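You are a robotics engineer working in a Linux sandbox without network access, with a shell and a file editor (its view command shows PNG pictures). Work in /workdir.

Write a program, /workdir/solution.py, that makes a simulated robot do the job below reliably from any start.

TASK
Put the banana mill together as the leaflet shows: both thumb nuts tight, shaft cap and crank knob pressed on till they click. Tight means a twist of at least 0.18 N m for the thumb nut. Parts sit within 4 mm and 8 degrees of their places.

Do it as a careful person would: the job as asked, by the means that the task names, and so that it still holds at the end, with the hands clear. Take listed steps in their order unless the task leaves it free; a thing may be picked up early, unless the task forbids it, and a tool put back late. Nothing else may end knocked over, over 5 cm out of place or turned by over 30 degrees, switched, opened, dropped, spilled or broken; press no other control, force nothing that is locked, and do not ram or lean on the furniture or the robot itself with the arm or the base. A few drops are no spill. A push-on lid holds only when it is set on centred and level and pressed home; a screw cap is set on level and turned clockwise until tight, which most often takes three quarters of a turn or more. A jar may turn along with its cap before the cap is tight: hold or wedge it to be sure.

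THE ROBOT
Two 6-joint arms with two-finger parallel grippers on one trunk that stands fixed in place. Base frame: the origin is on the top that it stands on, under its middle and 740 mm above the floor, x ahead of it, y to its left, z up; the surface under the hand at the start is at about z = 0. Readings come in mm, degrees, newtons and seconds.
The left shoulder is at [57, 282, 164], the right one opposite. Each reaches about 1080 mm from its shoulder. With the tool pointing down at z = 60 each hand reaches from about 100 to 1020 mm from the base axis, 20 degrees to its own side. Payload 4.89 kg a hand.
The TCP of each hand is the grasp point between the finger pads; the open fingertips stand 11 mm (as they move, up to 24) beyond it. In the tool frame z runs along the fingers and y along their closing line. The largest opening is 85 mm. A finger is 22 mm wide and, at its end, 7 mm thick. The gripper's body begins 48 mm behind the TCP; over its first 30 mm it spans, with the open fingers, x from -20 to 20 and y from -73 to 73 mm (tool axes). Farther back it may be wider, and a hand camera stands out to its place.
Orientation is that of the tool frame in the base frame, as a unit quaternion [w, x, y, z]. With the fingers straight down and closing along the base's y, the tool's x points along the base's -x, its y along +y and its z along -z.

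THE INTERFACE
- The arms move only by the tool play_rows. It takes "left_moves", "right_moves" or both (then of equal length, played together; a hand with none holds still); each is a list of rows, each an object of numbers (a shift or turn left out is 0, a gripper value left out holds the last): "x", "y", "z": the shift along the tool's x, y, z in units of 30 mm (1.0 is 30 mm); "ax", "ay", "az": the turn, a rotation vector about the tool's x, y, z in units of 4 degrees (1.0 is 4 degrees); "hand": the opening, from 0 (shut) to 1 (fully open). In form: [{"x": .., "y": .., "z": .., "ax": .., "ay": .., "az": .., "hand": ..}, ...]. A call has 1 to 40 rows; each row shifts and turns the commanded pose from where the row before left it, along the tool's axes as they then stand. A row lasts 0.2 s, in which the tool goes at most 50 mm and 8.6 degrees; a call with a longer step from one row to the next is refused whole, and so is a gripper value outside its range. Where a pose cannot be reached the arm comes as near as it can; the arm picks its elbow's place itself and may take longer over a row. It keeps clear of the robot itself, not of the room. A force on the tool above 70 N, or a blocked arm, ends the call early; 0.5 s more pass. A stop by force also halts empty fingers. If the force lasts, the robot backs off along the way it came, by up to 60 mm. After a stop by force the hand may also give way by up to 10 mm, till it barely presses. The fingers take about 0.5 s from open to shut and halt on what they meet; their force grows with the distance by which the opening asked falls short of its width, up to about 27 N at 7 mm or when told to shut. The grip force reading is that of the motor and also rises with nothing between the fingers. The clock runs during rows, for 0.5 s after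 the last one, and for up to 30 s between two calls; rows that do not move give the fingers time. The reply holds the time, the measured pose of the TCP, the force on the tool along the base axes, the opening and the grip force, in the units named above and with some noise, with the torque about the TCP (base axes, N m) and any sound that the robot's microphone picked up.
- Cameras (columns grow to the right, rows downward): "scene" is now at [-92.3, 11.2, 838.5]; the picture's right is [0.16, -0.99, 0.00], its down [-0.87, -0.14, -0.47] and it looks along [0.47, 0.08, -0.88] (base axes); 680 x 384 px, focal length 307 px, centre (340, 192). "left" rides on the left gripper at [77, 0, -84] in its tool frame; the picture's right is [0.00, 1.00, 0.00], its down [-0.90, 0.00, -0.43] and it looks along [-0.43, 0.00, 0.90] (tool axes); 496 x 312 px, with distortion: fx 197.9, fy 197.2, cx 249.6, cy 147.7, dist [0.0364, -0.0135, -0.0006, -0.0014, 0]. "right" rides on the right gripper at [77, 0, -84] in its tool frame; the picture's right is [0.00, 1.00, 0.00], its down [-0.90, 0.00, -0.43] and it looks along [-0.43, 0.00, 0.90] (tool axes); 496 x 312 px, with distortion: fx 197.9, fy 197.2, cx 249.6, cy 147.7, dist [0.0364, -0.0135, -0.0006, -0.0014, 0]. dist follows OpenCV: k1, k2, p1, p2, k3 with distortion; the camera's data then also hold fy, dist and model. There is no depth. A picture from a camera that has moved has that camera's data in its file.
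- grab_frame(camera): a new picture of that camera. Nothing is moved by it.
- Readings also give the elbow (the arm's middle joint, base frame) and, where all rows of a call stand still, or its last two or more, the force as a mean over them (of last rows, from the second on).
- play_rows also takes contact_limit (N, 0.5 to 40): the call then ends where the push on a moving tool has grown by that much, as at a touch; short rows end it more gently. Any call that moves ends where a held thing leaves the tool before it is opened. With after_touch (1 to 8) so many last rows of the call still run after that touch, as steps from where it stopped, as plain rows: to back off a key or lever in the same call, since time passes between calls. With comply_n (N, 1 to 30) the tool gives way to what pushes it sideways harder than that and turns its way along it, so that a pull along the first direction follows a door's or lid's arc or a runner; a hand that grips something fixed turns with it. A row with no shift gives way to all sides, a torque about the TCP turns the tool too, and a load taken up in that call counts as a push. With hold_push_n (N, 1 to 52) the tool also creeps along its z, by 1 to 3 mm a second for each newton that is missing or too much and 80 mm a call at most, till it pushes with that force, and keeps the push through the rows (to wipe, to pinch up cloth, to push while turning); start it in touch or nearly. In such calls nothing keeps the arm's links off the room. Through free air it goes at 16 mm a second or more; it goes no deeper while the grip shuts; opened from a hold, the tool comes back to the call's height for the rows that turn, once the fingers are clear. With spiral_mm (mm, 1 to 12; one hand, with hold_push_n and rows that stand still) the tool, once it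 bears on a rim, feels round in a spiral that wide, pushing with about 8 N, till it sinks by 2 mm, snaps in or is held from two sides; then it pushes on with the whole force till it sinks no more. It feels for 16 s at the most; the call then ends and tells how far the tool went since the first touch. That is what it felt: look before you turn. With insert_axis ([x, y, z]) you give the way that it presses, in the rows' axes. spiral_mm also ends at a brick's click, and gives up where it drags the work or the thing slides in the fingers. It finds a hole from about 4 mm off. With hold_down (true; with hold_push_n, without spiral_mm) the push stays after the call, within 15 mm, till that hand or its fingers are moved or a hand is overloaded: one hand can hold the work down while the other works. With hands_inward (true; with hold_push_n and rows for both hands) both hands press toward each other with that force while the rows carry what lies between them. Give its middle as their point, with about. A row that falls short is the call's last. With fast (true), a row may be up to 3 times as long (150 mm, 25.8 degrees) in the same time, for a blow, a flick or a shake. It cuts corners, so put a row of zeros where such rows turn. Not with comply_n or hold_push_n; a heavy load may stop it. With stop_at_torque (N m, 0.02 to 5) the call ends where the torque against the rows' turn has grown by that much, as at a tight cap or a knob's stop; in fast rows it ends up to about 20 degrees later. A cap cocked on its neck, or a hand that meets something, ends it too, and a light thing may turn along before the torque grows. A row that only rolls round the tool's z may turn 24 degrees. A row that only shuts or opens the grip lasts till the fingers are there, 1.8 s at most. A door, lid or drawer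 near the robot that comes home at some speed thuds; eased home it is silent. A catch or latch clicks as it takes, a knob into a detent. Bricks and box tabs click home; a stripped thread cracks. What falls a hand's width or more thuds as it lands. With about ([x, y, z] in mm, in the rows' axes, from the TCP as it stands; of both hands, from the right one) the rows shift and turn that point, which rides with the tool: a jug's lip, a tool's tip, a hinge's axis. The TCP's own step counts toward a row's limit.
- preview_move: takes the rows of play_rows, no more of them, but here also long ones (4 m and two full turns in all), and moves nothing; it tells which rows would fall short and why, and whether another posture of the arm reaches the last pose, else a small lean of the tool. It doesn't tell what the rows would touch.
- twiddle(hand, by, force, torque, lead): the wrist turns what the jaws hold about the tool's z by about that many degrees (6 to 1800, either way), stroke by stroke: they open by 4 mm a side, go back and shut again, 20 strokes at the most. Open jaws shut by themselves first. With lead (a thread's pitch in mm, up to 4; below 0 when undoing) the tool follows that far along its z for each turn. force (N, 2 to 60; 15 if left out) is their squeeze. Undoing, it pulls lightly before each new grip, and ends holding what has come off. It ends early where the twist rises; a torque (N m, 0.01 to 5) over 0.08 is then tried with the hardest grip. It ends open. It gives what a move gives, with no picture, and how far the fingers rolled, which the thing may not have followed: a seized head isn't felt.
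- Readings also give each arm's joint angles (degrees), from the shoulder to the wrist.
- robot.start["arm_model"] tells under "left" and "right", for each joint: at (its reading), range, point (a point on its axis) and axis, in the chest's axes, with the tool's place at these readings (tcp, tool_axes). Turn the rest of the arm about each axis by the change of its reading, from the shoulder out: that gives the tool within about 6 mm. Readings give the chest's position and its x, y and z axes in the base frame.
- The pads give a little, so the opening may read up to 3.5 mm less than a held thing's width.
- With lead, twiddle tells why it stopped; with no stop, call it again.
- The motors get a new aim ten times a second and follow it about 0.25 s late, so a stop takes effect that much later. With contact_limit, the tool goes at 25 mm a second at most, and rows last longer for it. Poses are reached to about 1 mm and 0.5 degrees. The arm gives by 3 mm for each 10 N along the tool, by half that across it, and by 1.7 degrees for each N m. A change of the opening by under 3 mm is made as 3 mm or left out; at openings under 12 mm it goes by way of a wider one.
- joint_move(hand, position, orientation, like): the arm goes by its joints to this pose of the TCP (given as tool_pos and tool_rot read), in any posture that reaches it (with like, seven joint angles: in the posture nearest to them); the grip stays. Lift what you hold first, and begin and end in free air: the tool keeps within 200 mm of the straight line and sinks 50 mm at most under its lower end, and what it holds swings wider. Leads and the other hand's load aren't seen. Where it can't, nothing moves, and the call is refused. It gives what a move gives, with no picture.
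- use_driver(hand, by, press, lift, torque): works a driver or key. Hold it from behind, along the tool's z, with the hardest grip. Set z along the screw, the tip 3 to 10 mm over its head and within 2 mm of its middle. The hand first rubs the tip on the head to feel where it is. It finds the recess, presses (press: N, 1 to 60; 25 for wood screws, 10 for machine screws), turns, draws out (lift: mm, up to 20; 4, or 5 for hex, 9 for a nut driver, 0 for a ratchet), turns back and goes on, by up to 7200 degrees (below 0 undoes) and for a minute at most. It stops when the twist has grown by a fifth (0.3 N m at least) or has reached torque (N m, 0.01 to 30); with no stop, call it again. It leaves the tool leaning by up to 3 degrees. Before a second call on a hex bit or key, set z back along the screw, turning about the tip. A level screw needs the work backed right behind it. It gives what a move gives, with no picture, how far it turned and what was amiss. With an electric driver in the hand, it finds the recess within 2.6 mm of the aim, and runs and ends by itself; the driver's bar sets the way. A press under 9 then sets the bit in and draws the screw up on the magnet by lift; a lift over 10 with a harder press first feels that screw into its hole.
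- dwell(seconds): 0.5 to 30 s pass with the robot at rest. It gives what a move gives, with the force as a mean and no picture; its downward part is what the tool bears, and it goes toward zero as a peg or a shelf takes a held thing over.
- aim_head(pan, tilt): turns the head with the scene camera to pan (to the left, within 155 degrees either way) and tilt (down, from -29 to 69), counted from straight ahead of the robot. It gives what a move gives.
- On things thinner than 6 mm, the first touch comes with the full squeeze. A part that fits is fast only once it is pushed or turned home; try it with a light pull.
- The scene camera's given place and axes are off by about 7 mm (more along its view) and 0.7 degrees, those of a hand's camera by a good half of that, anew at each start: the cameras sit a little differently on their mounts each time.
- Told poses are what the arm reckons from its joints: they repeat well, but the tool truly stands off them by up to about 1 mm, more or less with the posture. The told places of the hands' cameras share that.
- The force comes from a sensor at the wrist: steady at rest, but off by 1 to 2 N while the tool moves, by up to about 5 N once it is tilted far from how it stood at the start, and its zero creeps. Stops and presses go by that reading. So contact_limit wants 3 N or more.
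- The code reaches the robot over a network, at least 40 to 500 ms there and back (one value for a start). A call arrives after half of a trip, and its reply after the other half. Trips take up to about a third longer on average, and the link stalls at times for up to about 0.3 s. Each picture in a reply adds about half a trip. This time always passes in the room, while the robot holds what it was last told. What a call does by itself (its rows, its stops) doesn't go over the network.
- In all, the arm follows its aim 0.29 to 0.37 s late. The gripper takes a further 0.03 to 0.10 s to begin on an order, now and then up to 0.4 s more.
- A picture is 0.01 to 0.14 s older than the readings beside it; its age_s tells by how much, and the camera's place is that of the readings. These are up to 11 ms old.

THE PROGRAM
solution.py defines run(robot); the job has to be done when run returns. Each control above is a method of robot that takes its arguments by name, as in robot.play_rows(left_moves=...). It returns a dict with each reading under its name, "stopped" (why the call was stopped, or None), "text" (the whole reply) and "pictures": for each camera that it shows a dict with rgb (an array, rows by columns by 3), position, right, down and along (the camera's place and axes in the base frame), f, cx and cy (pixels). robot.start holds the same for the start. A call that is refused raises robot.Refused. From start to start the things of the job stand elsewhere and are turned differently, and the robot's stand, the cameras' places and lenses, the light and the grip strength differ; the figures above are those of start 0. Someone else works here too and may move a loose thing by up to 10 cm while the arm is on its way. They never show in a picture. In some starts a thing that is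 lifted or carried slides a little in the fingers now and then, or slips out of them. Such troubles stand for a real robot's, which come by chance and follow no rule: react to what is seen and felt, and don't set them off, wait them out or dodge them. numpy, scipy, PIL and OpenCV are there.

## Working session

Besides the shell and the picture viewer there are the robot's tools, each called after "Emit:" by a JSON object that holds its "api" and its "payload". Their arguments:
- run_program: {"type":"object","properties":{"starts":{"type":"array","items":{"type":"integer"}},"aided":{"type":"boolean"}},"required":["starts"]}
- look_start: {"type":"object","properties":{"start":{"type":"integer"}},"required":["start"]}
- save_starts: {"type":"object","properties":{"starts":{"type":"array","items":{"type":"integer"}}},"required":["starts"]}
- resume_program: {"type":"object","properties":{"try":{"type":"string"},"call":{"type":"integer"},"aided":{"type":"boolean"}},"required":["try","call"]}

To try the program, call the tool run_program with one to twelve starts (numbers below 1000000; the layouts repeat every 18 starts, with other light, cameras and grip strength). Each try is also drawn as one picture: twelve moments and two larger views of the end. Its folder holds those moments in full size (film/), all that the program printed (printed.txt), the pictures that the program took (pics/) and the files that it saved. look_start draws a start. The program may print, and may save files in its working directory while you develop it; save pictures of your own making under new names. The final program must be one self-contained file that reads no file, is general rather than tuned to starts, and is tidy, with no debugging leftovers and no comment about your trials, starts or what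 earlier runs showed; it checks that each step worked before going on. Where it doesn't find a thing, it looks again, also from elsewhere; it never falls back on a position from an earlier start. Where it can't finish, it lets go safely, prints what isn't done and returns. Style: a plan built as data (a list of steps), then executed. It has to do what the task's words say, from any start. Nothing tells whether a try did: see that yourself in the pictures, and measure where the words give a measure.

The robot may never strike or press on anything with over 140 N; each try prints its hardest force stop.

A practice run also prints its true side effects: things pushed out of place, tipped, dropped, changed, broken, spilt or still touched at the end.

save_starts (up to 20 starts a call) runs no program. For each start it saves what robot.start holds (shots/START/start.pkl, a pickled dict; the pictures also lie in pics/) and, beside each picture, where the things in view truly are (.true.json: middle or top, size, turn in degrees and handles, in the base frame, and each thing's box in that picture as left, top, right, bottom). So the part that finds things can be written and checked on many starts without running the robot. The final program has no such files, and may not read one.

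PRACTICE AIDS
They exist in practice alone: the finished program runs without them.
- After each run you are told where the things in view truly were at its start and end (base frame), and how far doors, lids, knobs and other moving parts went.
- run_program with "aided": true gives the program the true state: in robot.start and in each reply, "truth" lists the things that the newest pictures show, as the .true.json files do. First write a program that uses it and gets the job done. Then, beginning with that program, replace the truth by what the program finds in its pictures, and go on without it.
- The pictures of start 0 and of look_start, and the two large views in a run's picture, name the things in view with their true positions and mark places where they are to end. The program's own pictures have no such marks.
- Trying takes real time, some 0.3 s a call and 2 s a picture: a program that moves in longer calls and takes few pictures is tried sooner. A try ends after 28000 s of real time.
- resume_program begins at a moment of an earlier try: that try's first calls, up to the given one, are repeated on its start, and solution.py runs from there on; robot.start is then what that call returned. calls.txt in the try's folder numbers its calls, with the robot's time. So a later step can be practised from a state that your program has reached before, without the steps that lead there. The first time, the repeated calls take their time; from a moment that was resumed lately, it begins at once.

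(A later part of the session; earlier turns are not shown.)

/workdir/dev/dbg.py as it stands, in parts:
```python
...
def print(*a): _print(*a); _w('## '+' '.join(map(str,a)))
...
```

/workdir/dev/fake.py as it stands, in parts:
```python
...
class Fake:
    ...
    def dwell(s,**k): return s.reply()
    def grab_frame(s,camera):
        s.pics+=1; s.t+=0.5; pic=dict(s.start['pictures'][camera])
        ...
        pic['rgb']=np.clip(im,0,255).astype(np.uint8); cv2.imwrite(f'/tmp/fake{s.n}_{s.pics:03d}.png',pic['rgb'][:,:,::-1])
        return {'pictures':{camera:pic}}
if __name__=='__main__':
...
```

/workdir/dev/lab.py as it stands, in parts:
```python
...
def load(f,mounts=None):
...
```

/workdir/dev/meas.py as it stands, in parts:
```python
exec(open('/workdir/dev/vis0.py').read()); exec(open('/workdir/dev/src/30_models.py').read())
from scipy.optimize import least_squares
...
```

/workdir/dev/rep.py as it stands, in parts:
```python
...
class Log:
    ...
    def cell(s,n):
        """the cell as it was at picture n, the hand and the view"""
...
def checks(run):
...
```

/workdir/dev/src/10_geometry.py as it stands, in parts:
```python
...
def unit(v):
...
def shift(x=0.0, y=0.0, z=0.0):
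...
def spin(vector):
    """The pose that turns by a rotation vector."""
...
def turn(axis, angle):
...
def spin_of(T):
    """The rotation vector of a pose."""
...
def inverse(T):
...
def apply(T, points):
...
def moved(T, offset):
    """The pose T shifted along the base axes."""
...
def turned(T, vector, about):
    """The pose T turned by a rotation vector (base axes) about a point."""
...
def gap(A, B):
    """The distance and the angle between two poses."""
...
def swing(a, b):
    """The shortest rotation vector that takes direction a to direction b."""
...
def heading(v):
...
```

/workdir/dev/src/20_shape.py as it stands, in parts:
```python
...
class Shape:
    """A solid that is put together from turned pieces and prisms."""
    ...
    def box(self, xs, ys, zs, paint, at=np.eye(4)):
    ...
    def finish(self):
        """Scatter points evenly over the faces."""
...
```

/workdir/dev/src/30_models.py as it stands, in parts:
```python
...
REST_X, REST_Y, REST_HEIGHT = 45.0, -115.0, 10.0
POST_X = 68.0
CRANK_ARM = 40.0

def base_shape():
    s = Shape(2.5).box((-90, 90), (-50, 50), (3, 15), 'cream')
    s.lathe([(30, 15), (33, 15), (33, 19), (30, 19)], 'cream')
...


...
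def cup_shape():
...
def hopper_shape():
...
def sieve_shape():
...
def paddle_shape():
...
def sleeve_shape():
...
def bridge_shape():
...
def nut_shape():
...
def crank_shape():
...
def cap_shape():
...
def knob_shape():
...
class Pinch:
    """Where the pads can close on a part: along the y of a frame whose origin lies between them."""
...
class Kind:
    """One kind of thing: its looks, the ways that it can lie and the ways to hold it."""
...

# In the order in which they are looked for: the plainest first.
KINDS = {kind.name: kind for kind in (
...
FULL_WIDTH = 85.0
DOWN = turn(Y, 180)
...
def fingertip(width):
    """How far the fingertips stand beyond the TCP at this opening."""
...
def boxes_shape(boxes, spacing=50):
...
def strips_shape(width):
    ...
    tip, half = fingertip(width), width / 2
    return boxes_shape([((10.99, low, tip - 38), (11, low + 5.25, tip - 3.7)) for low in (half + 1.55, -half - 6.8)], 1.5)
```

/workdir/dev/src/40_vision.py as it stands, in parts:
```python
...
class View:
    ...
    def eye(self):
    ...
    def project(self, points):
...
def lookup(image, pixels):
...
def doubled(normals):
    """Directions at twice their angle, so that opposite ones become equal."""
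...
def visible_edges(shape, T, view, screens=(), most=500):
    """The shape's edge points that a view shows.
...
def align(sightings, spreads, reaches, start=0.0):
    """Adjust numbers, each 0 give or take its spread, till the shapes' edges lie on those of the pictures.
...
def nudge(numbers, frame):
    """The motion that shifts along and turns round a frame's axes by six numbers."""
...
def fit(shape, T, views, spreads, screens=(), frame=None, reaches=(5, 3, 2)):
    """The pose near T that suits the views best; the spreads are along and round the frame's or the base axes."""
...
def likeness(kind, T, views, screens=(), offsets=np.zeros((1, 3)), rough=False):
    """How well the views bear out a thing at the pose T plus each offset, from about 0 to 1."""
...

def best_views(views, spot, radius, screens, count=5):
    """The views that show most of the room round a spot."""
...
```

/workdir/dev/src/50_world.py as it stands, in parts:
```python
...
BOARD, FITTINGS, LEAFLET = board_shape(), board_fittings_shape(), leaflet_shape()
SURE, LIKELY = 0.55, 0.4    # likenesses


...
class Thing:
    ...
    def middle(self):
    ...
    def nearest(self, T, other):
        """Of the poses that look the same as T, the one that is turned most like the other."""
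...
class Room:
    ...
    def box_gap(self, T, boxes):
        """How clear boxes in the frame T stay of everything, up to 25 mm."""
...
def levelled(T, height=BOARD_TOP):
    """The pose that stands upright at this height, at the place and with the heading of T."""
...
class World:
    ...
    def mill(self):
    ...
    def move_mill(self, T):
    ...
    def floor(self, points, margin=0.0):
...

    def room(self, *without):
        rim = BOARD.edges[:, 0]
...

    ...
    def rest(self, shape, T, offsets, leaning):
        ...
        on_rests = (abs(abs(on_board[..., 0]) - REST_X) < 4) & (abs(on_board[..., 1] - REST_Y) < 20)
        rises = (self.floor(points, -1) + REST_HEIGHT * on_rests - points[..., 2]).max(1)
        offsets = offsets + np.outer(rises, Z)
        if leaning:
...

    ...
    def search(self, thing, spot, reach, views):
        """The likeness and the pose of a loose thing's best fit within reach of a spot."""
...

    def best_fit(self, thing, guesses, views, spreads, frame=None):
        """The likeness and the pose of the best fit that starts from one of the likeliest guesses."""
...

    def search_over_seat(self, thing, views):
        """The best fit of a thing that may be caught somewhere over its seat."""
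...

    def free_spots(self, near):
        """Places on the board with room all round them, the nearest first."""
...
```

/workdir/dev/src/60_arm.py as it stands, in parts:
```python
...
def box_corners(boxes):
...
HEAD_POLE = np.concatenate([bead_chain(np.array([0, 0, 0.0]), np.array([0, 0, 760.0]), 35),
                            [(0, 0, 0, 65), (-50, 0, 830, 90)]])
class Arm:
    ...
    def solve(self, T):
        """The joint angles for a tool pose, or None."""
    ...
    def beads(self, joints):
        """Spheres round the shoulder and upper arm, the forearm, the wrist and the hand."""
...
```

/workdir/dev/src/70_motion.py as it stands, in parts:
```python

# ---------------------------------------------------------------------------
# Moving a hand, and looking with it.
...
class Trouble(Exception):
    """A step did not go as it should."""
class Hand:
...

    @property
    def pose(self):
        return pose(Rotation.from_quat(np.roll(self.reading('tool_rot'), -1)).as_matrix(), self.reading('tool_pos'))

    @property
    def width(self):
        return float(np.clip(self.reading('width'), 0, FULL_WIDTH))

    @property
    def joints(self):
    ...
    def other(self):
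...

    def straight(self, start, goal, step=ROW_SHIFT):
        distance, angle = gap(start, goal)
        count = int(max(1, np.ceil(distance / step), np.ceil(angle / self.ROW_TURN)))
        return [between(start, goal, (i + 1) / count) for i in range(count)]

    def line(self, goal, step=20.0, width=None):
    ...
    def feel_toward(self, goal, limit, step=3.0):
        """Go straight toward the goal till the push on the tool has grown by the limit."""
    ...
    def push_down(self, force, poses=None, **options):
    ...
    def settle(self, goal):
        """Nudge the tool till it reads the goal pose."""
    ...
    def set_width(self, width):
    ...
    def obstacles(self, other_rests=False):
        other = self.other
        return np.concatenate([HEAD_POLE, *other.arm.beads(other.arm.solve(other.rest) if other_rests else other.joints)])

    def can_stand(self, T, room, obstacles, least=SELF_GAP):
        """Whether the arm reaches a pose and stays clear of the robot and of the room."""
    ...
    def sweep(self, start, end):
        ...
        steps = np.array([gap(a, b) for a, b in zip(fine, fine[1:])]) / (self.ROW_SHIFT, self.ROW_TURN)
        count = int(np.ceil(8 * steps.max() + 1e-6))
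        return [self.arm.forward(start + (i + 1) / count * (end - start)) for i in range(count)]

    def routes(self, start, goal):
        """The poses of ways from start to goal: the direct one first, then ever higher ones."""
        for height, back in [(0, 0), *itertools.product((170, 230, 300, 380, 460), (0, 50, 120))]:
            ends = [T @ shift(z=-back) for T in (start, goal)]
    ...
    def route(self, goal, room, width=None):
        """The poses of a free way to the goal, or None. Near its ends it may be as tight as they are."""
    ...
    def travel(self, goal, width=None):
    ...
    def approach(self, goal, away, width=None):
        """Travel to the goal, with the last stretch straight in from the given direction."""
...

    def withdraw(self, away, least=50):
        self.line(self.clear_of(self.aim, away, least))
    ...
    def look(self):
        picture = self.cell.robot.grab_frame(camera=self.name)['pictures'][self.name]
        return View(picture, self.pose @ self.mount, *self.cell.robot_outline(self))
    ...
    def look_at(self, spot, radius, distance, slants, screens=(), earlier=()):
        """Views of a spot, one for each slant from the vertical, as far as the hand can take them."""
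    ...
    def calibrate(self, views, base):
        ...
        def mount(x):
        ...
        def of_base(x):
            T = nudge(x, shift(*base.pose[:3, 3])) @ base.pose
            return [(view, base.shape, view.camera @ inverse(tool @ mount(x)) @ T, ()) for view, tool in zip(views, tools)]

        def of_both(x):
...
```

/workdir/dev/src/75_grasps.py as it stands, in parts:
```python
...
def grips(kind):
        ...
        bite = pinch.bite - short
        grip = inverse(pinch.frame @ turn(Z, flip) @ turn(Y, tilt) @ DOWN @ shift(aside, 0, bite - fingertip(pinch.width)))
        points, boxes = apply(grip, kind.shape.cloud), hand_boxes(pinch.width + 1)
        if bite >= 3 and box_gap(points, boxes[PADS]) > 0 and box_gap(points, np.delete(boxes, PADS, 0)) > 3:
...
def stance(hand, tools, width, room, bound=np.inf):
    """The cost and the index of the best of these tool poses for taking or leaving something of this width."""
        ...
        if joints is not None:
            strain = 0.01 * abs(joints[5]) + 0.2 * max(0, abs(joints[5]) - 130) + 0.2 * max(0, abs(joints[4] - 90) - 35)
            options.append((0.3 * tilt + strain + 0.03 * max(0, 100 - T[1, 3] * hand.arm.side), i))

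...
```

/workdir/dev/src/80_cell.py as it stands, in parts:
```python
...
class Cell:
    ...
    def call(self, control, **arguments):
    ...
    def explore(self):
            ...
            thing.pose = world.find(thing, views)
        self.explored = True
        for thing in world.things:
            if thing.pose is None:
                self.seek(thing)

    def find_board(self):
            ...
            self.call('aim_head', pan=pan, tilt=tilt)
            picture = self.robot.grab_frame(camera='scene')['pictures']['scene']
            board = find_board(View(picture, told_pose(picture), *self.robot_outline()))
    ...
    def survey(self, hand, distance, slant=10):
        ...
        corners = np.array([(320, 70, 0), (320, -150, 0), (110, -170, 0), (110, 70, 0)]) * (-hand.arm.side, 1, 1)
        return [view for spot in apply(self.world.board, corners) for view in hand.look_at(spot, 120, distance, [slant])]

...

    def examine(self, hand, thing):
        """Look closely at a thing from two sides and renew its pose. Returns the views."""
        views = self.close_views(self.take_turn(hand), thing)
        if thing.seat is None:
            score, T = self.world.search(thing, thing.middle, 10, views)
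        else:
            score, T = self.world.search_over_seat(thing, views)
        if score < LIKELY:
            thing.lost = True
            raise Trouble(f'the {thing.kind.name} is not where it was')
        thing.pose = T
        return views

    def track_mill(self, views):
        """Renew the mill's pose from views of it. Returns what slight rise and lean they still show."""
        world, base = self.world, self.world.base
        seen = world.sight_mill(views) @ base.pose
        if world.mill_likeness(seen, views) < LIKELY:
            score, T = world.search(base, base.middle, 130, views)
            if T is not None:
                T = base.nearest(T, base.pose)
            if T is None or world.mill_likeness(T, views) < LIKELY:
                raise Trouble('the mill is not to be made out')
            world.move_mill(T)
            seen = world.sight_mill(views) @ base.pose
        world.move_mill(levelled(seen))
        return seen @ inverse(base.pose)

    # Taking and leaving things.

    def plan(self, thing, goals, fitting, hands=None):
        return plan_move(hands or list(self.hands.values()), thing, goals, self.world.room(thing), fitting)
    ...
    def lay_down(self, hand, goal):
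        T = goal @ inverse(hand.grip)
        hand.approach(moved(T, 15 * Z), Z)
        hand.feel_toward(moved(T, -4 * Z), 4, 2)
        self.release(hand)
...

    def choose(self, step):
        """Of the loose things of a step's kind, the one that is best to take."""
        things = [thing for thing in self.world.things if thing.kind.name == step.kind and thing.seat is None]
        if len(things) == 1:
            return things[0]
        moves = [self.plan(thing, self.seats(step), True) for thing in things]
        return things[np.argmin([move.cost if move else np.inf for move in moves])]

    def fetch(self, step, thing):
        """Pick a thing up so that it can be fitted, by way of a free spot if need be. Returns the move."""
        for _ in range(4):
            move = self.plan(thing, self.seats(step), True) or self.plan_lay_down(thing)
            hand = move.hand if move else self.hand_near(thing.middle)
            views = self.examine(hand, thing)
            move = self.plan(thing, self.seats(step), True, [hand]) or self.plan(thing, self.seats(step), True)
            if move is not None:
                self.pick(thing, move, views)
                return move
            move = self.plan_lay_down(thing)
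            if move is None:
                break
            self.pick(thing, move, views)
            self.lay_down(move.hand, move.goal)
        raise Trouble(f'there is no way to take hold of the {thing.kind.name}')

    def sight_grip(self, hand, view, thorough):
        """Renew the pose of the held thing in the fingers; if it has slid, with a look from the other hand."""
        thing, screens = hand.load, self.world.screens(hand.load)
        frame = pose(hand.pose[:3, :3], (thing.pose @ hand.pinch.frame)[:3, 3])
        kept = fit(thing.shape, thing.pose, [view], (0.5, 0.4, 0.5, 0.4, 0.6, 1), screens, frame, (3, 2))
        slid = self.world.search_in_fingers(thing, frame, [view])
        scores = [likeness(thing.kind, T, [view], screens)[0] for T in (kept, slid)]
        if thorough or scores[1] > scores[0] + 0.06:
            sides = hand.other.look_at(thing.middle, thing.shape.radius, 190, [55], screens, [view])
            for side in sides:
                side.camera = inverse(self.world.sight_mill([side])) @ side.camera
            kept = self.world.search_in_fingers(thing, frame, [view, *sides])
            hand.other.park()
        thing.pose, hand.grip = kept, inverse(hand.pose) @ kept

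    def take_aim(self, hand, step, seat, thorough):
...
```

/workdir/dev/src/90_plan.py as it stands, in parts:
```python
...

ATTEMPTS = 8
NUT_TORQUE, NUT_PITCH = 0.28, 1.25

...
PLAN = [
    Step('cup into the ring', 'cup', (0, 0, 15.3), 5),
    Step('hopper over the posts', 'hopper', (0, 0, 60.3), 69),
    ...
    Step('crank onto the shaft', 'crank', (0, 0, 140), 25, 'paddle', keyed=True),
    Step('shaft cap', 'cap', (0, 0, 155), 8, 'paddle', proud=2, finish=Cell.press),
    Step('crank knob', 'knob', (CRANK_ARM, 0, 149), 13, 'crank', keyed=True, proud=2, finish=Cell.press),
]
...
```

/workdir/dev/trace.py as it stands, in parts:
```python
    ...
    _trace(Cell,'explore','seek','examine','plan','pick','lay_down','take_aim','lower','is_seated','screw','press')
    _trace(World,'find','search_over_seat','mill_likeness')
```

```bash
cd /workdir/dev; python - <<'EOF'
def sub(p,*pairs):
    s=open(p).read()
    for a,b in zip(pairs[::2],pairs[1::2]):
        assert s.count(a)==1,(p,a,s.count(a)); s=s.replace(a,b)
    open(p,'w').write(s)
def cut(p,a,b,new):
    s=open(p).read(); i=s.index(a); j=s.index(b,i) if b else len(s); open(p,'w').write(s[:i]+new+s[j:])
open('ed.py','w').write('''def sub(p,*pairs):
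    p='/workdir/dev/src/'+p; s=open(p).read()
    for a,b in zip(pairs[::2],pairs[1::2]):
        assert s.count(a)==1,(p,a,s.count(a)); s=s.replace(a,b)
    open(p,'w').write(s)
def cut(p,a,b,new):
    p='/workdir/dev/src/'+p; s=open(p).read(); i=s.index(a); j=s.index(b,i) if b else len(s); open(p,'w').write(s[:i]+new+s[j:])
''')
from ed import *
cut('30_models.py',"# In the order in which","# ------",'''def end_pinch(length, bite):
    """The hold from end to end on a round part that lies on its side."""
    return Pinch(shift(z=length / 2) @ turn(X, 90), length, bite, fits=False)


# In the order in which they are looked for: the plainest first.
KINDS = {kind.name: kind for kind in (
    Kind('base', base_shape(), 'cream', 180, (-Z,)),
    Kind('hopper', hopper_shape(), 'steel', 180,
         (-Z, *((x, 1, z) for x in (0, 0.5, -0.5) for z in (-1.1, 0))),
         tuple(Pinch(turn(Z, angle) @ shift(0, 43.3, 56), 4.6, 14, fits=not angle) for angle in (0, 45, -45, 90))),
    Kind('bridge', bridge_shape(), 'steel', 180, (-Z,),
         (Pinch(shift(z=4), 26, 5),)),
    Kind('cup', cup_shape(), 'yellow', 0, (-Z, X, Z),
         (Pinch(shift(z=30), 56, 12),)),
    Kind('sieve', sieve_shape(), 'brass', 0, (-Z,),
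         (Pinch(shift(z=15), 12, 8),)),
    Kind('paddle', paddle_shape(), 'red', 120, (-Z, (0.43, 0.85, 0.31), (0.46, 0.58, -0.67)),
         (Pinch(shift(z=56) @ turn(Z, 30), 10, 7), Pinch(shift(z=42), 12, 7, fits=False))),
    Kind('sleeve', sleeve_shape(), 'black', 0, (-Z, X),
         (Pinch(shift(z=30), 18, 9), end_pinch(42.7, 6)), count=2, reversible=True),
    Kind('crank', crank_shape(), 'black', 360, (-Z, (0.11, 1, 0), (0.11, -1, 0), (-0.22, 0, 1)),
         (Pinch(shift(z=6.5), 24.4, 4.5),
          Pinch(shift(CRANK_ARM, 0, 16) @ turn(Z, 90), 8, 6.5, fits=False),
          Pinch(shift(CRANK_ARM, 0, 16), 8, 6.5, fits=False))),
    Kind('knob', knob_shape(), 'wood', 0, (-Z, (1, 0, -0.06), Z),
         (Pinch(shift(z=24), 23, 8), end_pinch(32, 6))),
    Kind('nut', nut_shape(), 'brass', 0, (-Z, X, Z),
         (Pinch(shift(z=9.5), 26.8, 6), end_pinch(14.8, 7)), count=2),
    Kind('cap', cap_shape(), 'red', 0, (-Z, X, Z),
         (Pinch(shift(z=8), 19, 5.5), end_pinch(16, 6))),
)}


''')
sub('30_models.py',"""    return boxes_shape([((10.99, low, tip - 38), (11, low + 5.25, tip - 3.7)) for low in (half + 1.55, -half - 6.8)], 1.5)""",
"""    strips = [((10.99, low, tip - 38), (11, low + 5.25, tip - 3.7)) for low in (half + 1.55, -half - 6.8)]
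    return boxes_shape(strips, 1.5)""")
sub('40_vision.py','''def best_views(''','''def edge_support(sightings):
    """How well the pictures bear out the edges of the listed (view, shape, pose, screens), from about 0 to 1."""
    support, length = 0, 50
    for view, shape, T, screens in sightings:
        points, normals, outline, lengths = visible_edges(shape, T, view, screens)
        weights = lengths * np.where(outline, 1, 0.5)
        support += (lookup(view.contours, view.project(apply(T, points))) * doubled(normals)).sum(1) @ weights
        length += weights.sum()
    return support / length


def best_views(''')
sub('50_world.py',"""        rises = (self.floor(points, -1) + REST_HEIGHT * on_rests - points[..., 2]).max(1)
""","""        rises = (self.floor(points, -1) + REST_HEIGHT * on_rests + self.plate(shape, points) - points[..., 2]).max(1)
""",'''    def room(self, *without):''','''    def plate(self, shape, points):
        """How much higher than on the board a loose shape lies at these points because of the mill's plate."""
        if shape is self.base.shape:
            return 0
        return PLATE_TOP * (abs(apply(inverse(self.base.pose), points)[..., :2]) < PLATE_HALF - 2).all(-1)

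    def room(self, *without):''')
sub('30_models.py',"POST_X = 68.0\n","PLATE_HALF = np.array([90.0, 50.0])\nPLATE_TOP = 15.0\nPOST_X = 68.0\n","s = Shape(2.5).box((-90, 90), (-50, 50), (3, 15), 'cream')","s = Shape(2.5).box(*zip(-PLATE_HALF, PLATE_HALF), (3, PLATE_TOP), 'cream')")
cut('50_world.py',"    def best_fit(","    def free_spots",'''    def search_over_seat(self, thing, highest, views):
        """The edge support and the pose of the best fit of a thing on its seat or caught somewhere over it."""
        shape, screens = thing.shape, self.screens(thing)

        def support(T):
            return edge_support((view, shape, T, screens) for view in views)

        guesses = [moved(self.base.pose @ thing.seat, rise * Z) for rise in np.arange(0, highest + 1, 3)]
        T = max((fit(shape, T, views, (0.6, 0.6, 0.15, 0.2, 0.2, 2), screens, reaches=(3, 2)) for T in guesses),
                key=support)
        T = fit(shape, T, views, (0.7, 0.7, 2, 0.4, 0.4, 3), screens, reaches=(3, 2))
        return support(T), T

    def search_in_fingers(self, thing, frame, view):
        """The best fit of a held thing that may have slid along the frame's z and swung round its y."""
        screens = self.screens(thing)
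        guesses = [nudge((0, 0, slide, 0, tilt, 0), frame) @ thing.pose
                   for slide, tilt in itertools.product((0, 3, 6, 9), (-8, 0, 8))]
        guesses.sort(key=lambda T: -likeness(thing.kind, T, [view], screens, rough=True)[0])
        return max((fit(thing.shape, T, [view], (0.3, 0.4, 2, 0.4, 2.5, 1), screens, frame) for T in guesses[:3]),
                   key=lambda T: likeness(thing.kind, T, [view], screens)[0])

    def sight_mill(self, views):
        """Fit the mill as a whole to the views. Returns the edge support and the small motion that it takes."""
        parts = [(thing, self.screens(thing)) for thing in self.mill()]
        frame = moved(self.base.pose, 60 * Z)

        def sightings(x):
            return [(view, thing.shape, nudge(x, frame) @ thing.pose, screens)
                    for view in views for thing, screens in parts]

        x = align(sightings, (4, 4, 0.7, 0.25, 0.25, 2), (7, 4, 2))
        return edge_support(sightings(x)), nudge(x, frame)

''')
sub('50_world.py',"SURE, LIKELY = 0.55, 0.4    # likenesses","SURE, LIKELY = 0.55, 0.4          # likenesses\nMILL_SEEN, PART_SEEN = 0.27, 0.17    # edge supports")
sub('70_motion.py',"""        count = int(np.ceil(8 * steps.max() + 1e-6))
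""","""        count = int(np.ceil(8 * steps.max() / self.pace + 1e-6))
""","""    def straight(self, start, goal, step=ROW_SHIFT):
        distance, angle = gap(start, goal)
        count = int(max(1, np.ceil(distance / step), np.ceil(angle / self.ROW_TURN)))
""","""    @property
    def pace(self):
        return 1.0 if self.load is None else 0.5

    def straight(self, start, goal, step=np.inf):
        distance, angle = gap(start, goal)
        rows = max(distance / step, distance / self.ROW_SHIFT / self.pace, angle / self.ROW_TURN / self.pace)
        count = max(1, int(np.ceil(rows)))
""","itertools.product((170, 230, 300, 380, 460), (0, 50, 120))","itertools.product((130, 150, 180, 230, 300, 380, 460), (0, 50, 120))",
"""    def withdraw(self, away, least=50):""",'''    def carry(self, goal):
        """Bring the held thing to the goal from above, low over the table for as much of the way as is free."""
        room, boxes = self.cell.room(self.load), self.boxes()
        back = (self.aim[:3, 3] - goal[:3, 3]) * (1, 1, 0)
        low = moved(goal, (self.TRAVEL_HEIGHT + 2 - apply(goal, box_corners(boxes))[:, 2].min()) * Z)
        for distance in range(80, int(np.linalg.norm(back)) - 30, 20):
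            beside = moved(low, distance * unit(back))
            if room.box_gap(beside, boxes) > self.TRAVEL_GAP and self.can_stand(beside, room, self.obstacles()):
                if self.route(beside, room) is not None:
                    self.travel(beside)
                break
        self.approach(goal, Z)

    def withdraw(self, away, least=50):''',
"picture = self.cell.robot.grab_frame(camera=self.name)['pictures'][self.name]","picture = self.cell.call('grab_frame', camera=self.name)['pictures'][self.name]",
"""        return np.concatenate([HEAD_POLE, *other.arm.beads(other.arm.solve(other.rest) if other_rests else other.joints)])""",
"""        joints = other.arm.solve(other.rest) if other_rests else other.joints
        return np.concatenate([HEAD_POLE, *other.arm.beads(joints)])""",
"""            return [(view, base.shape, view.camera @ inverse(tool @ mount(x)) @ T, ()) for view, tool in zip(views, tools)]""",
"""            return [(view, base.shape, view.camera @ inverse(tool @ mount(x)) @ T, ())
                    for view, tool in zip(views, tools)]""")
sub('75_grasps.py',"""        grip = inverse(pinch.frame @ turn(Z, flip) @ turn(Y, tilt) @ DOWN @ shift(aside, 0, bite - fingertip(pinch.width)))
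""","""        tool = turn(Z, flip) @ turn(Y, tilt) @ DOWN @ shift(aside, 0, bite - fingertip(pinch.width))
        grip = inverse(pinch.frame @ tool)
""","""            strain = 0.01 * abs(joints[5]) + 0.2 * max(0, abs(joints[5]) - 130) + 0.2 * max(0, abs(joints[4] - 90) - 35)
""","""            yaw, roll = abs(joints[4] - 90), abs(joints[5])
            strain = 0.01 * roll + 0.2 * max(0, roll - 130) + 0.2 * max(0, yaw - 35)
""")
sub('80_cell.py',"self.robot.grab_frame(camera='scene')['pictures']['scene']","self.call('grab_frame', camera='scene')['pictures']['scene']",
"""        self.explored = True
        for thing in world.things:
            if thing.pose is None:
                self.seek(thing)
""","""        self.explored = True
""","""        return [view for spot in apply(self.world.board, corners) for view in hand.look_at(spot, 120, distance, [slant])]""",
"""        spots = apply(self.world.board, corners)
        return [view for spot in spots for view in hand.look_at(spot, 120, distance, [slant])]""")
cut('80_cell.py',"    def examine(","    # Taking and leaving",'''    def examine(self, hand, thing):
        """Look closely at a thing from two sides and renew its pose. Returns the views."""
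        views = self.close_views(self.take_turn(hand), thing)
        if thing.seat is None:
            score, T = self.world.search(thing, thing.middle, 10, views)
        else:
            self.track_mill(views)
            score, T = self.world.search_over_seat(thing, 70, views)
        if score < (LIKELY if thing.seat is None else PART_SEEN):
            thing.lost = True
            raise Trouble(f'the {thing.kind.name} is not where it was')
        thing.pose = T
        return views

    def track_mill(self, views):
        """Renew the mill's pose from views of it, and take any slight lean that they show out of their cameras."""
        world, base = self.world, self.world.base
        support, motion = world.sight_mill(views)
        if support < MILL_SEEN:
            score, T = world.search(base, base.middle, 130, views)
            if score > LIKELY:
                world.move_mill(levelled(base.nearest(T, base.pose)))
                support, motion = world.sight_mill(views)
        if support < MILL_SEEN:
            raise Trouble('the mill is not to be made out')
        seen = motion @ base.pose
        world.move_mill(levelled(seen))
        for view in views:
            view.camera = base.pose @ inverse(seen) @ view.camera

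''')
cut('80_cell.py',"    def choose(",None,'''    def choose(self, step):
        """Of the loose things of a step's kind, the one that is best to take."""
        things = [thing for thing in self.world.things if thing.kind.name == step.kind and thing.seat is None]
        known = [thing for thing in things if thing in self.world.known()]
        if len(known) < 2:
            return (known or things)[0]
        moves = [self.plan(thing, self.seats(step), True) for thing in known]
        return known[np.argmin([move.cost if move else np.inf for move in moves])]

    def fetch(self, step, thing):
        """Pick a thing up so that it can be fitted, by way of a free spot if need be. Returns the move."""
        for _ in range(4):
            move = self.plan(thing, self.seats(step), True) or self.plan_lay_down(thing)
            hand = move.hand if move else self.hand_near(thing.middle)
            views = self.examine(hand, thing)
            move = self.plan(thing, self.seats(step), True, [hand]) or self.plan(thing, self.seats(step), True)
            if move is not None:
                self.pick(thing, move, views)
                return move
            move = self.plan_lay_down(thing)
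            if move is None:
                break
            self.pick(thing, move, views)
            self.lay_down(move.hand, move.goal)
        raise Trouble(f'there is no way to take hold of the {thing.kind.name}')

    def sight_grip(self, hand, view, doubtful):
        """Renew the pose of the held thing if the view shows that it has slid in the fingers."""
        thing, closing = hand.load, hand.pose[:3, 1]
        down = unit(closing * closing[2] - Z)
        frame = pose(np.column_stack([np.cross(closing, down), closing, down]), (thing.pose @ hand.pinch.frame)[:3, 3])
        slid = self.world.search_in_fingers(thing, frame, view)
        before, after = (likeness(thing.kind, T, [view], self.world.screens(thing))[0] for T in (thing.pose, slid))
        if after > before + (0.03 if doubtful else 0.12):
            thing.pose, hand.grip = slid, inverse(hand.pose) @ slid

    def sight_play(self, step, view):
        """The small motion by which the part that carries a step's seat stands off its own."""
        world = self.world
        carrier = next(thing for thing in world.mill() if thing.kind.name == step.carrier)
        if carrier is world.base:
            return np.eye(4)
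        proper, screens = world.base.pose @ carrier.seat, world.screens(carrier)
        angle = heading(carrier.pose[:3, 0]) - heading(proper[:3, 0])
        fits = [fit(carrier.shape, turned(proper, (angle + more) * Z, proper[:3, 3]), [view],
                    (0.5, 0.5, 0.01, 0.01, 0.01, 3), screens, shift(*proper[:3, 3]), (4, 2))
                for more in ((0, -10, 10) if step.keyed else (0,))]
        carrier.pose = max(fits, key=lambda T: edge_support([(view, carrier.shape, T, screens)]))
        return carrier.pose @ inverse(proper) if step.keyed else shift(*(carrier.pose - proper)[:3, 3])

    def take_aim(self, hand, step, seat, doubtful):
        """From above the seat, measure the mill and the held thing. Returns the tool pose that seats it."""
        view = hand.look()
        self.track_mill([view])
        goal = self.sight_play(step, view) @ self.world.base.pose @ seat
        self.sight_grip(hand, view, doubtful)
        if not hand.load.kind.period:
            axis = hand.load.pose[:3, 2]
            upright = spin(swing(axis, Z * np.sign(axis[2]))) @ hand.load.pose
            goal = pose(upright[:3, :3], goal[:3, 3])
        return moved(goal @ inverse(hand.grip), step.proud * Z)

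    def clicked(self):
        return any('snap' in sound or 'click' in sound for sound in self.sounds)

    def lower(self, hand, step, home):
        """Lower the held thing from over its seat, feeling for the way in. Returns how far it stays over it."""
        def height():
            return 0 if self.clicked() else hand.pose[2, 3] - home[2, 3]

        def go_down(limit):
            hand.feel_toward(moved(hand.aim, -(height() + 4) * Z), limit)

        def spiral():
            hand.push_down(8, spiral_mm=4 if height() > step.entry - 6 else 2.5)

        def wriggle():
            if step.keyed and hand.load.kind.period:
                angles = [*range(0, 15, 3), *range(15, -15, -3), *range(-15, 1, 3)]
                hand.push_down(7, [turned(hand.aim, angle * Z, hand.load.pose[:3, 3]) for angle in angles])

        hand.line(moved(home, (step.entry + 4) * Z))
        hand.settle(hand.aim)
        go_down(4)
        for way_in in (lambda: None, spiral, wriggle, spiral):
            if height() > SEAT_TOLERANCE:
                way_in()
            if height() > SEAT_TOLERANCE:
                go_down(8)
        return height()

    def fit_in(self, step, thing, move):
        """Carry a held thing to its seat and leave it there."""
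        hand, seat = move.hand, inverse(self.world.base.pose) @ move.goal
        hand.carry(moved(move.goal @ inverse(hand.grip), (step.proud + step.entry + 16) * Z))
        for doubtful in (False, True):
            home = self.take_aim(hand, step, seat, doubtful)
            height = self.lower(hand, step, home)
            if height < max(SEAT_TOLERANCE, min(step.entry - 8, 6)):
                self.true_up(hand, step, self.world.base.pose @ seat)
                thing.seat = seat
                self.release(hand)
                return
            hand.feel_toward(moved(hand.aim, (step.entry + 16 - height) * Z), 12, 5)
        raise Trouble(f'the {thing.kind.name} does not go down onto its seat')

    def true_up(self, hand, step, proper):
        """Turn a held thing that is keyed to its carrier to its proper heading; the carrier turns along."""
        angle = spin_of(proper @ inverse(hand.load.pose))[2]
        if step.keyed and hand.load.kind.period and abs(angle) > 2.5:
            hand.line(turned(hand.aim, angle * Z, hand.load.pose[:3, 3]))

    def is_seated(self, hand, thing, proud):
        """Look from three sides whether a thing sits on its seat, or at most so proud of it."""
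        views = [self.take_turn(hand).look()]
        views += self.close_views(hand, thing, views)
        self.track_mill(views)
        support, T = self.world.search_over_seat(thing, 24, views)
        if support < PART_SEEN:
            return False
        proper = self.world.base.pose @ thing.seat
        thing.pose = pose((turn(Z, spin_of(T @ inverse(proper))[2]) @ proper)[:3, :3], T[:3, 3])
        return T[2, 3] - proper[2, 3] < proud + SEAT_TOLERANCE

    def upright_stance(self, hand, point, width, thing):
        """The pose in which the fingertips stand straight down at a point, with the wrist near its middle."""
        tools = [shift(*point) @ turn(Z, yaw) @ DOWN @ shift(z=-fingertip(width)) for yaw in range(0, 360, 15)]
        i = stance(hand, tools, width, self.world.room(thing))[1]
        if i is None:
            raise Trouble(f'the hand cannot get at the {thing.kind.name}')
        return tools[i]

    def twirl(self, hand, thing, turns):
        """Turn a nut on its post by each of these angles, till something stops it. Returns what did."""
        width, stopped = thing.kind.pinches[0].width, None
        T = self.upright_stance(hand, apply(self.world.base.pose @ thing.seat, 6.5 * Z), width, thing)
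        hand.approach(T, Z, width + 13)
        for angle in turns:
            hand.line(pose(hand.aim[:3, :3], T[:3, 3]))
            hand.settle(hand.aim)
            stopped = self.call('twiddle', hand=hand.name, by=angle, force=20, torque=NUT_TORQUE * (1 + (angle < 0)),
                                lead=NUT_PITCH * (1 if angle > 0 else -1))['stopped']
            hand.aim = hand.pose
            if stopped:
                break
        hand.set_width(width + 13)
        hand.withdraw(Z, 60)
        return stopped or 'it keeps turning'

    def screw(self, hand, thing):
        """Turn a nut that sits on its post down till it is tight."""
        stopped = self.twirl(hand, thing, [1800] * 6)
        if 'torque asked' not in stopped:
            raise Trouble(f'the nut did not come tight ({stopped})')
        if not self.is_seated(hand, thing, 0):
            self.twirl(hand, thing, [-720])
            raise Trouble('the nut came tight before it was down')

    def press(self, hand, thing):
        """Press a thing home with the shut fingers, ever harder, till it clicks."""
        if self.clicked():
            return
        T = self.upright_stance(hand, apply(thing.pose, thing.shape.corners[:, 2].max() * Z), 0, thing)
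        hand.approach(moved(T, 12 * Z), Z, 0)
        hand.settle(hand.aim)
        if hand.feel_toward(moved(T, -6 * Z), 4, 2):
            for force in (10, 18, 26, 34, 42, 50):
                if not self.clicked():
                    hand.push_down(force)
        hand.withdraw(Z, 70)
        hand.set_width(FULL_WIDTH)
        if not self.clicked():
            raise Trouble(f'the {thing.kind.name} did not click')
        if not self.is_seated(hand, thing, 0):
            raise Trouble(f'the {thing.kind.name} is not down on its seat')

    def recover(self, step, thing):
        """Find a thing that is not where it was thought to be; it may have fallen onto its seat."""
        if thing.pose is not None and thing.seat is None:
            seat = min(self.seats(step), key=lambda T: gap(T, thing.pose)[1])
            if np.linalg.norm((seat - thing.pose)[:2, 3]) < 15:
                thing.pose, thing.seat, thing.lost = seat, inverse(self.world.base.pose) @ seat, False
                return
        self.seek(thing)

    def perform(self, step):
        """Fit one part and make it fast, starting over from where things stand after any trouble."""
        thing, hand, self.sounds = self.choose(step), self.hands['right'], []
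        for _ in range(ATTEMPTS):
            try:
                self.let_go()
                if thing not in self.world.known():
                    self.recover(step, thing)
                if thing.seat is None or not self.is_seated(hand, thing, step.proud):
                    move = self.fetch(step, thing)
                    hand, self.sounds = move.hand, []
                    self.fit_in(step, thing, move)
                    if not self.is_seated(hand, thing, step.proud):
                        raise Trouble(f'the {step.kind} does not sit on its seat')
                if step.finish is not None:
                    step.finish(self, hand, thing)
                return
            except Trouble as trouble:
                print(f'{step.name}: {trouble}')
        raise Trouble('too many attempts')


''')
sub('80_cell.py',"""        hand.approach(moved(T, 15 * Z), Z)
        hand.feel_toward(moved(T, -4 * Z), 4, 2)""","""        hand.approach(moved(T, 15 * Z), Z)
        hand.feel_toward(moved(T, -4 * Z), 4, 2)""")
sub('90_plan.py',"ATTEMPTS = 8\n","ATTEMPTS = 10\nSEAT_TOLERANCE = 3.0\n","(0, 0, 155), 8, 'paddle', proud=2","(0, 0, 155.3), 7, 'crank', proud=1.5","(CRANK_ARM, 0, 149), 13, 'crank', keyed=True, proud=2","(CRANK_ARM, 0, 149.8), 13, 'crank', keyed=True, proud=1.5","(0, 0, 15.3), 5)","(0, 0, 15.8), 5)")
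EOF
sed -i "s/_trace(World,'find','search_over_seat','mill_likeness')/_trace(World,'find','search_over_seat','sight_mill'); _trace(Cell,'sight_play','plan_lay_down')/" trace.py
sed -i "s/    def grab_frame(s,camera):/    def grab_frame(s,camera):/; s/return {'pictures':{camera:pic}}/return {'pictures':{camera:pic},'stopped':None}/" fake.py
cat > v6.py <<'EOF'
exec(open('rep.py').read())
steps=[]
for s in PLAN: steps+=[(s,s.proud)]+([(s,0)] if s.finish else [])
for run in sys.argv[1:]:
  L=Log(run); prev=None
  for (st,proud),ns in zip(steps,checks(run)):
    c,H,v=L.cell(ns[-1]); W=c.world; V=[L.cell(n)[2] for n in ns]
    t=min([t for t in W.mill() if t.kind.name==st.kind],key=lambda t:np.linalg.norm(t.seat[:3,3]-st.seat))
    t.seat[2,3]+=0 if t.seat[2,2]<0 else st.seat[2]-t.seat[2,3]
    m=W.sight_mill(V)[0]; c.track_mill(V); S=t.seat.copy(); o=[]
    def go(V): 
        s,T=W.search_over_seat(t,24,V); return '%.2f/%.0f'%(s,T[2,3]-(W.base.pose@t.seat)[2,3])
    o.append(go(V))
    for d in (5,35): t.seat=moved(S,-d*Z); o.append(go(V))
    t.seat=S
    if prev is not None and (proud or not st.finish): o.append('a'+go(prev))
    print(st.kind.ljust(6),proud,*o,'m%.2f'%m); prev=V
EOF
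export OMP_NUM_THREADS=1 OPENBLAS_NUM_THREADS=1
python v6.py 016_start5 016_start10 > o1.txt & python v6.py 016_start12 016_start0 > o2.txt; wait; cat o1.txt o2.txt | sort -k1,2 -s | awk '{k=$1" "$2; $1="";$2=""; if(k!=p){printf "\n%s:",k;p=k} printf " |%s",$0}' | sed 's/0\././g; s/  */ /g'
```

```text
bridge .0: | .65/-2 .65/3 .44/26 a.09/15 m.39 | .65/0 .65/5 .43/30 a.02/18 m.57 | .62/1 .62/6 .27/28 a.09/14 m.55 | .60/-0 .60/5 .39/27 a.09/1 m.48
cap 0: | .54/0 .54/5 .17/22 m.45 | .60/0 .59/5 .27/23 m.48 | .55/0 .55/5 .29/23 m.47 | .52/-0 .52/5 .22/22 m.44
cap 1.5: | .53/1 .53/6 .20/23 a.10/0 m.39 | .62/1 .62/6 .23/23 a.09/17 m.50 | .57/1 .57/6 .27/23 a.09/19 m.46 | .52/1 .52/6 .22/24 a.06/20 m.48
crank .0: | .44/0 .44/5 .28/20 a.09/-2 m.52 | .34/1 .34/6 .13/23 a.10/2 m.50 | .33/-0 .32/5 .17/11 a.14/3 m.49 | .31/1 .31/6 .18/10 a.13/3 m.46
cup .0: | .58/0 .59/5 .53/30 m.58 | .65/-0 .65/5 .62/30 m.66 | .65/-0 .65/5 .41/-6 m.63 | .56/0 .56/5 .35/27 m.53
hopper .0: | .49/0 .50/5 .26/29 a.07/3 m.51 | .52/-0 .52/5 .37/31 a.06/6 m.54 | .61/1 .61/6 .38/31 a.06/3 m.60 | .50/0 .50/5 .33/31 a.05/20 m.53
knob 0: | .60/1 .61/6 .25/24 m.48 | .60/0 .60/5 .25/26 m.54 | .58/0 .58/5 .27/21 m.50 | .54/0 .54/5 .22/26 m.47
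knob 1.5: | .57/1 .58/6 .21/5 a.11/22 m.53 | .62/1 .62/6 .19/24 a.06/21 m.50 | .55/-0 .55/5 .23/27 a.05/2 m.51 | .57/1 .57/6 .21/27 a.05/20 m.45
nut 0: | .51/-0 .50/5 .22/25 m.50 | .56/-1 .56/5 .25/24 m.50 | .56/-0 .56/5 .24/24 m.52 | .50/-0 .50/5 .25/24 m.52 | .49/-0 .49/5 .22/24 m.49 | .50/-1 .50/4 .33/19 m.56 | .58/-0 .58/5 .27/25 m.49 | .47/-0 .48/5 .25/24 m.50
nut 8: | .57/7 .57/12 .22/22 a.04/24 m.45 | .64/7 .64/12 .19/20 a.06/20 m.48 | .48/7 .48/12 .18/24 a.09/3 m.55 | .57/7 .57/12 .20/19 a.11/17 m.61 | .51/7 .51/12 .21/21 a.12/-2 m.52 | .56/7 .55/12 .22/20 a.12/26 m.60 | .58/7 .58/12 .07/19 a.11/4 m.52 | .49/7 .49/12 .18/25 a.06/15 m.57
paddle .0: | .27/0 .27/5 .12/17 a-.00/-0 m.47 | .28/0 .28/5 .18/17 a.01/15 m.51 | .33/0 .33/5 .16/19 a-.01/12 m.51 | .28/0 .28/5 .17/18 a-.01/18 m.46
sieve .0: | .29/-1 .28/4 .23/18 a.18/-2 m.56 | .34/-0 .34/5 .23/18 a.16/-1 m.57 | .35/-1 .35/4 .28/1 a.20/-1 m.61 | .23/-0 .24/5 .22/9 a.19/-2 m.51
sleeve .0: | .48/-0 .49/5 .27/26 a.01/4 m.58 | .57/-0 .57/5 .37/25 a.00/24 m.54 | .45/-1 .46/4 .35/25 a.01/15 m.53 | .49/0 .49/5 .32/25 a.09/21 m.55 | .31/0 .31/5 .24/25 a.04/11 m.53 | .51/0 .51/5 .37/25 a.06/25 m.49 | .35/0 .36/6 .28/26 a.03/10 m.45 | .48/-0 .48/5 .34/26 a.01/18 m.52
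```

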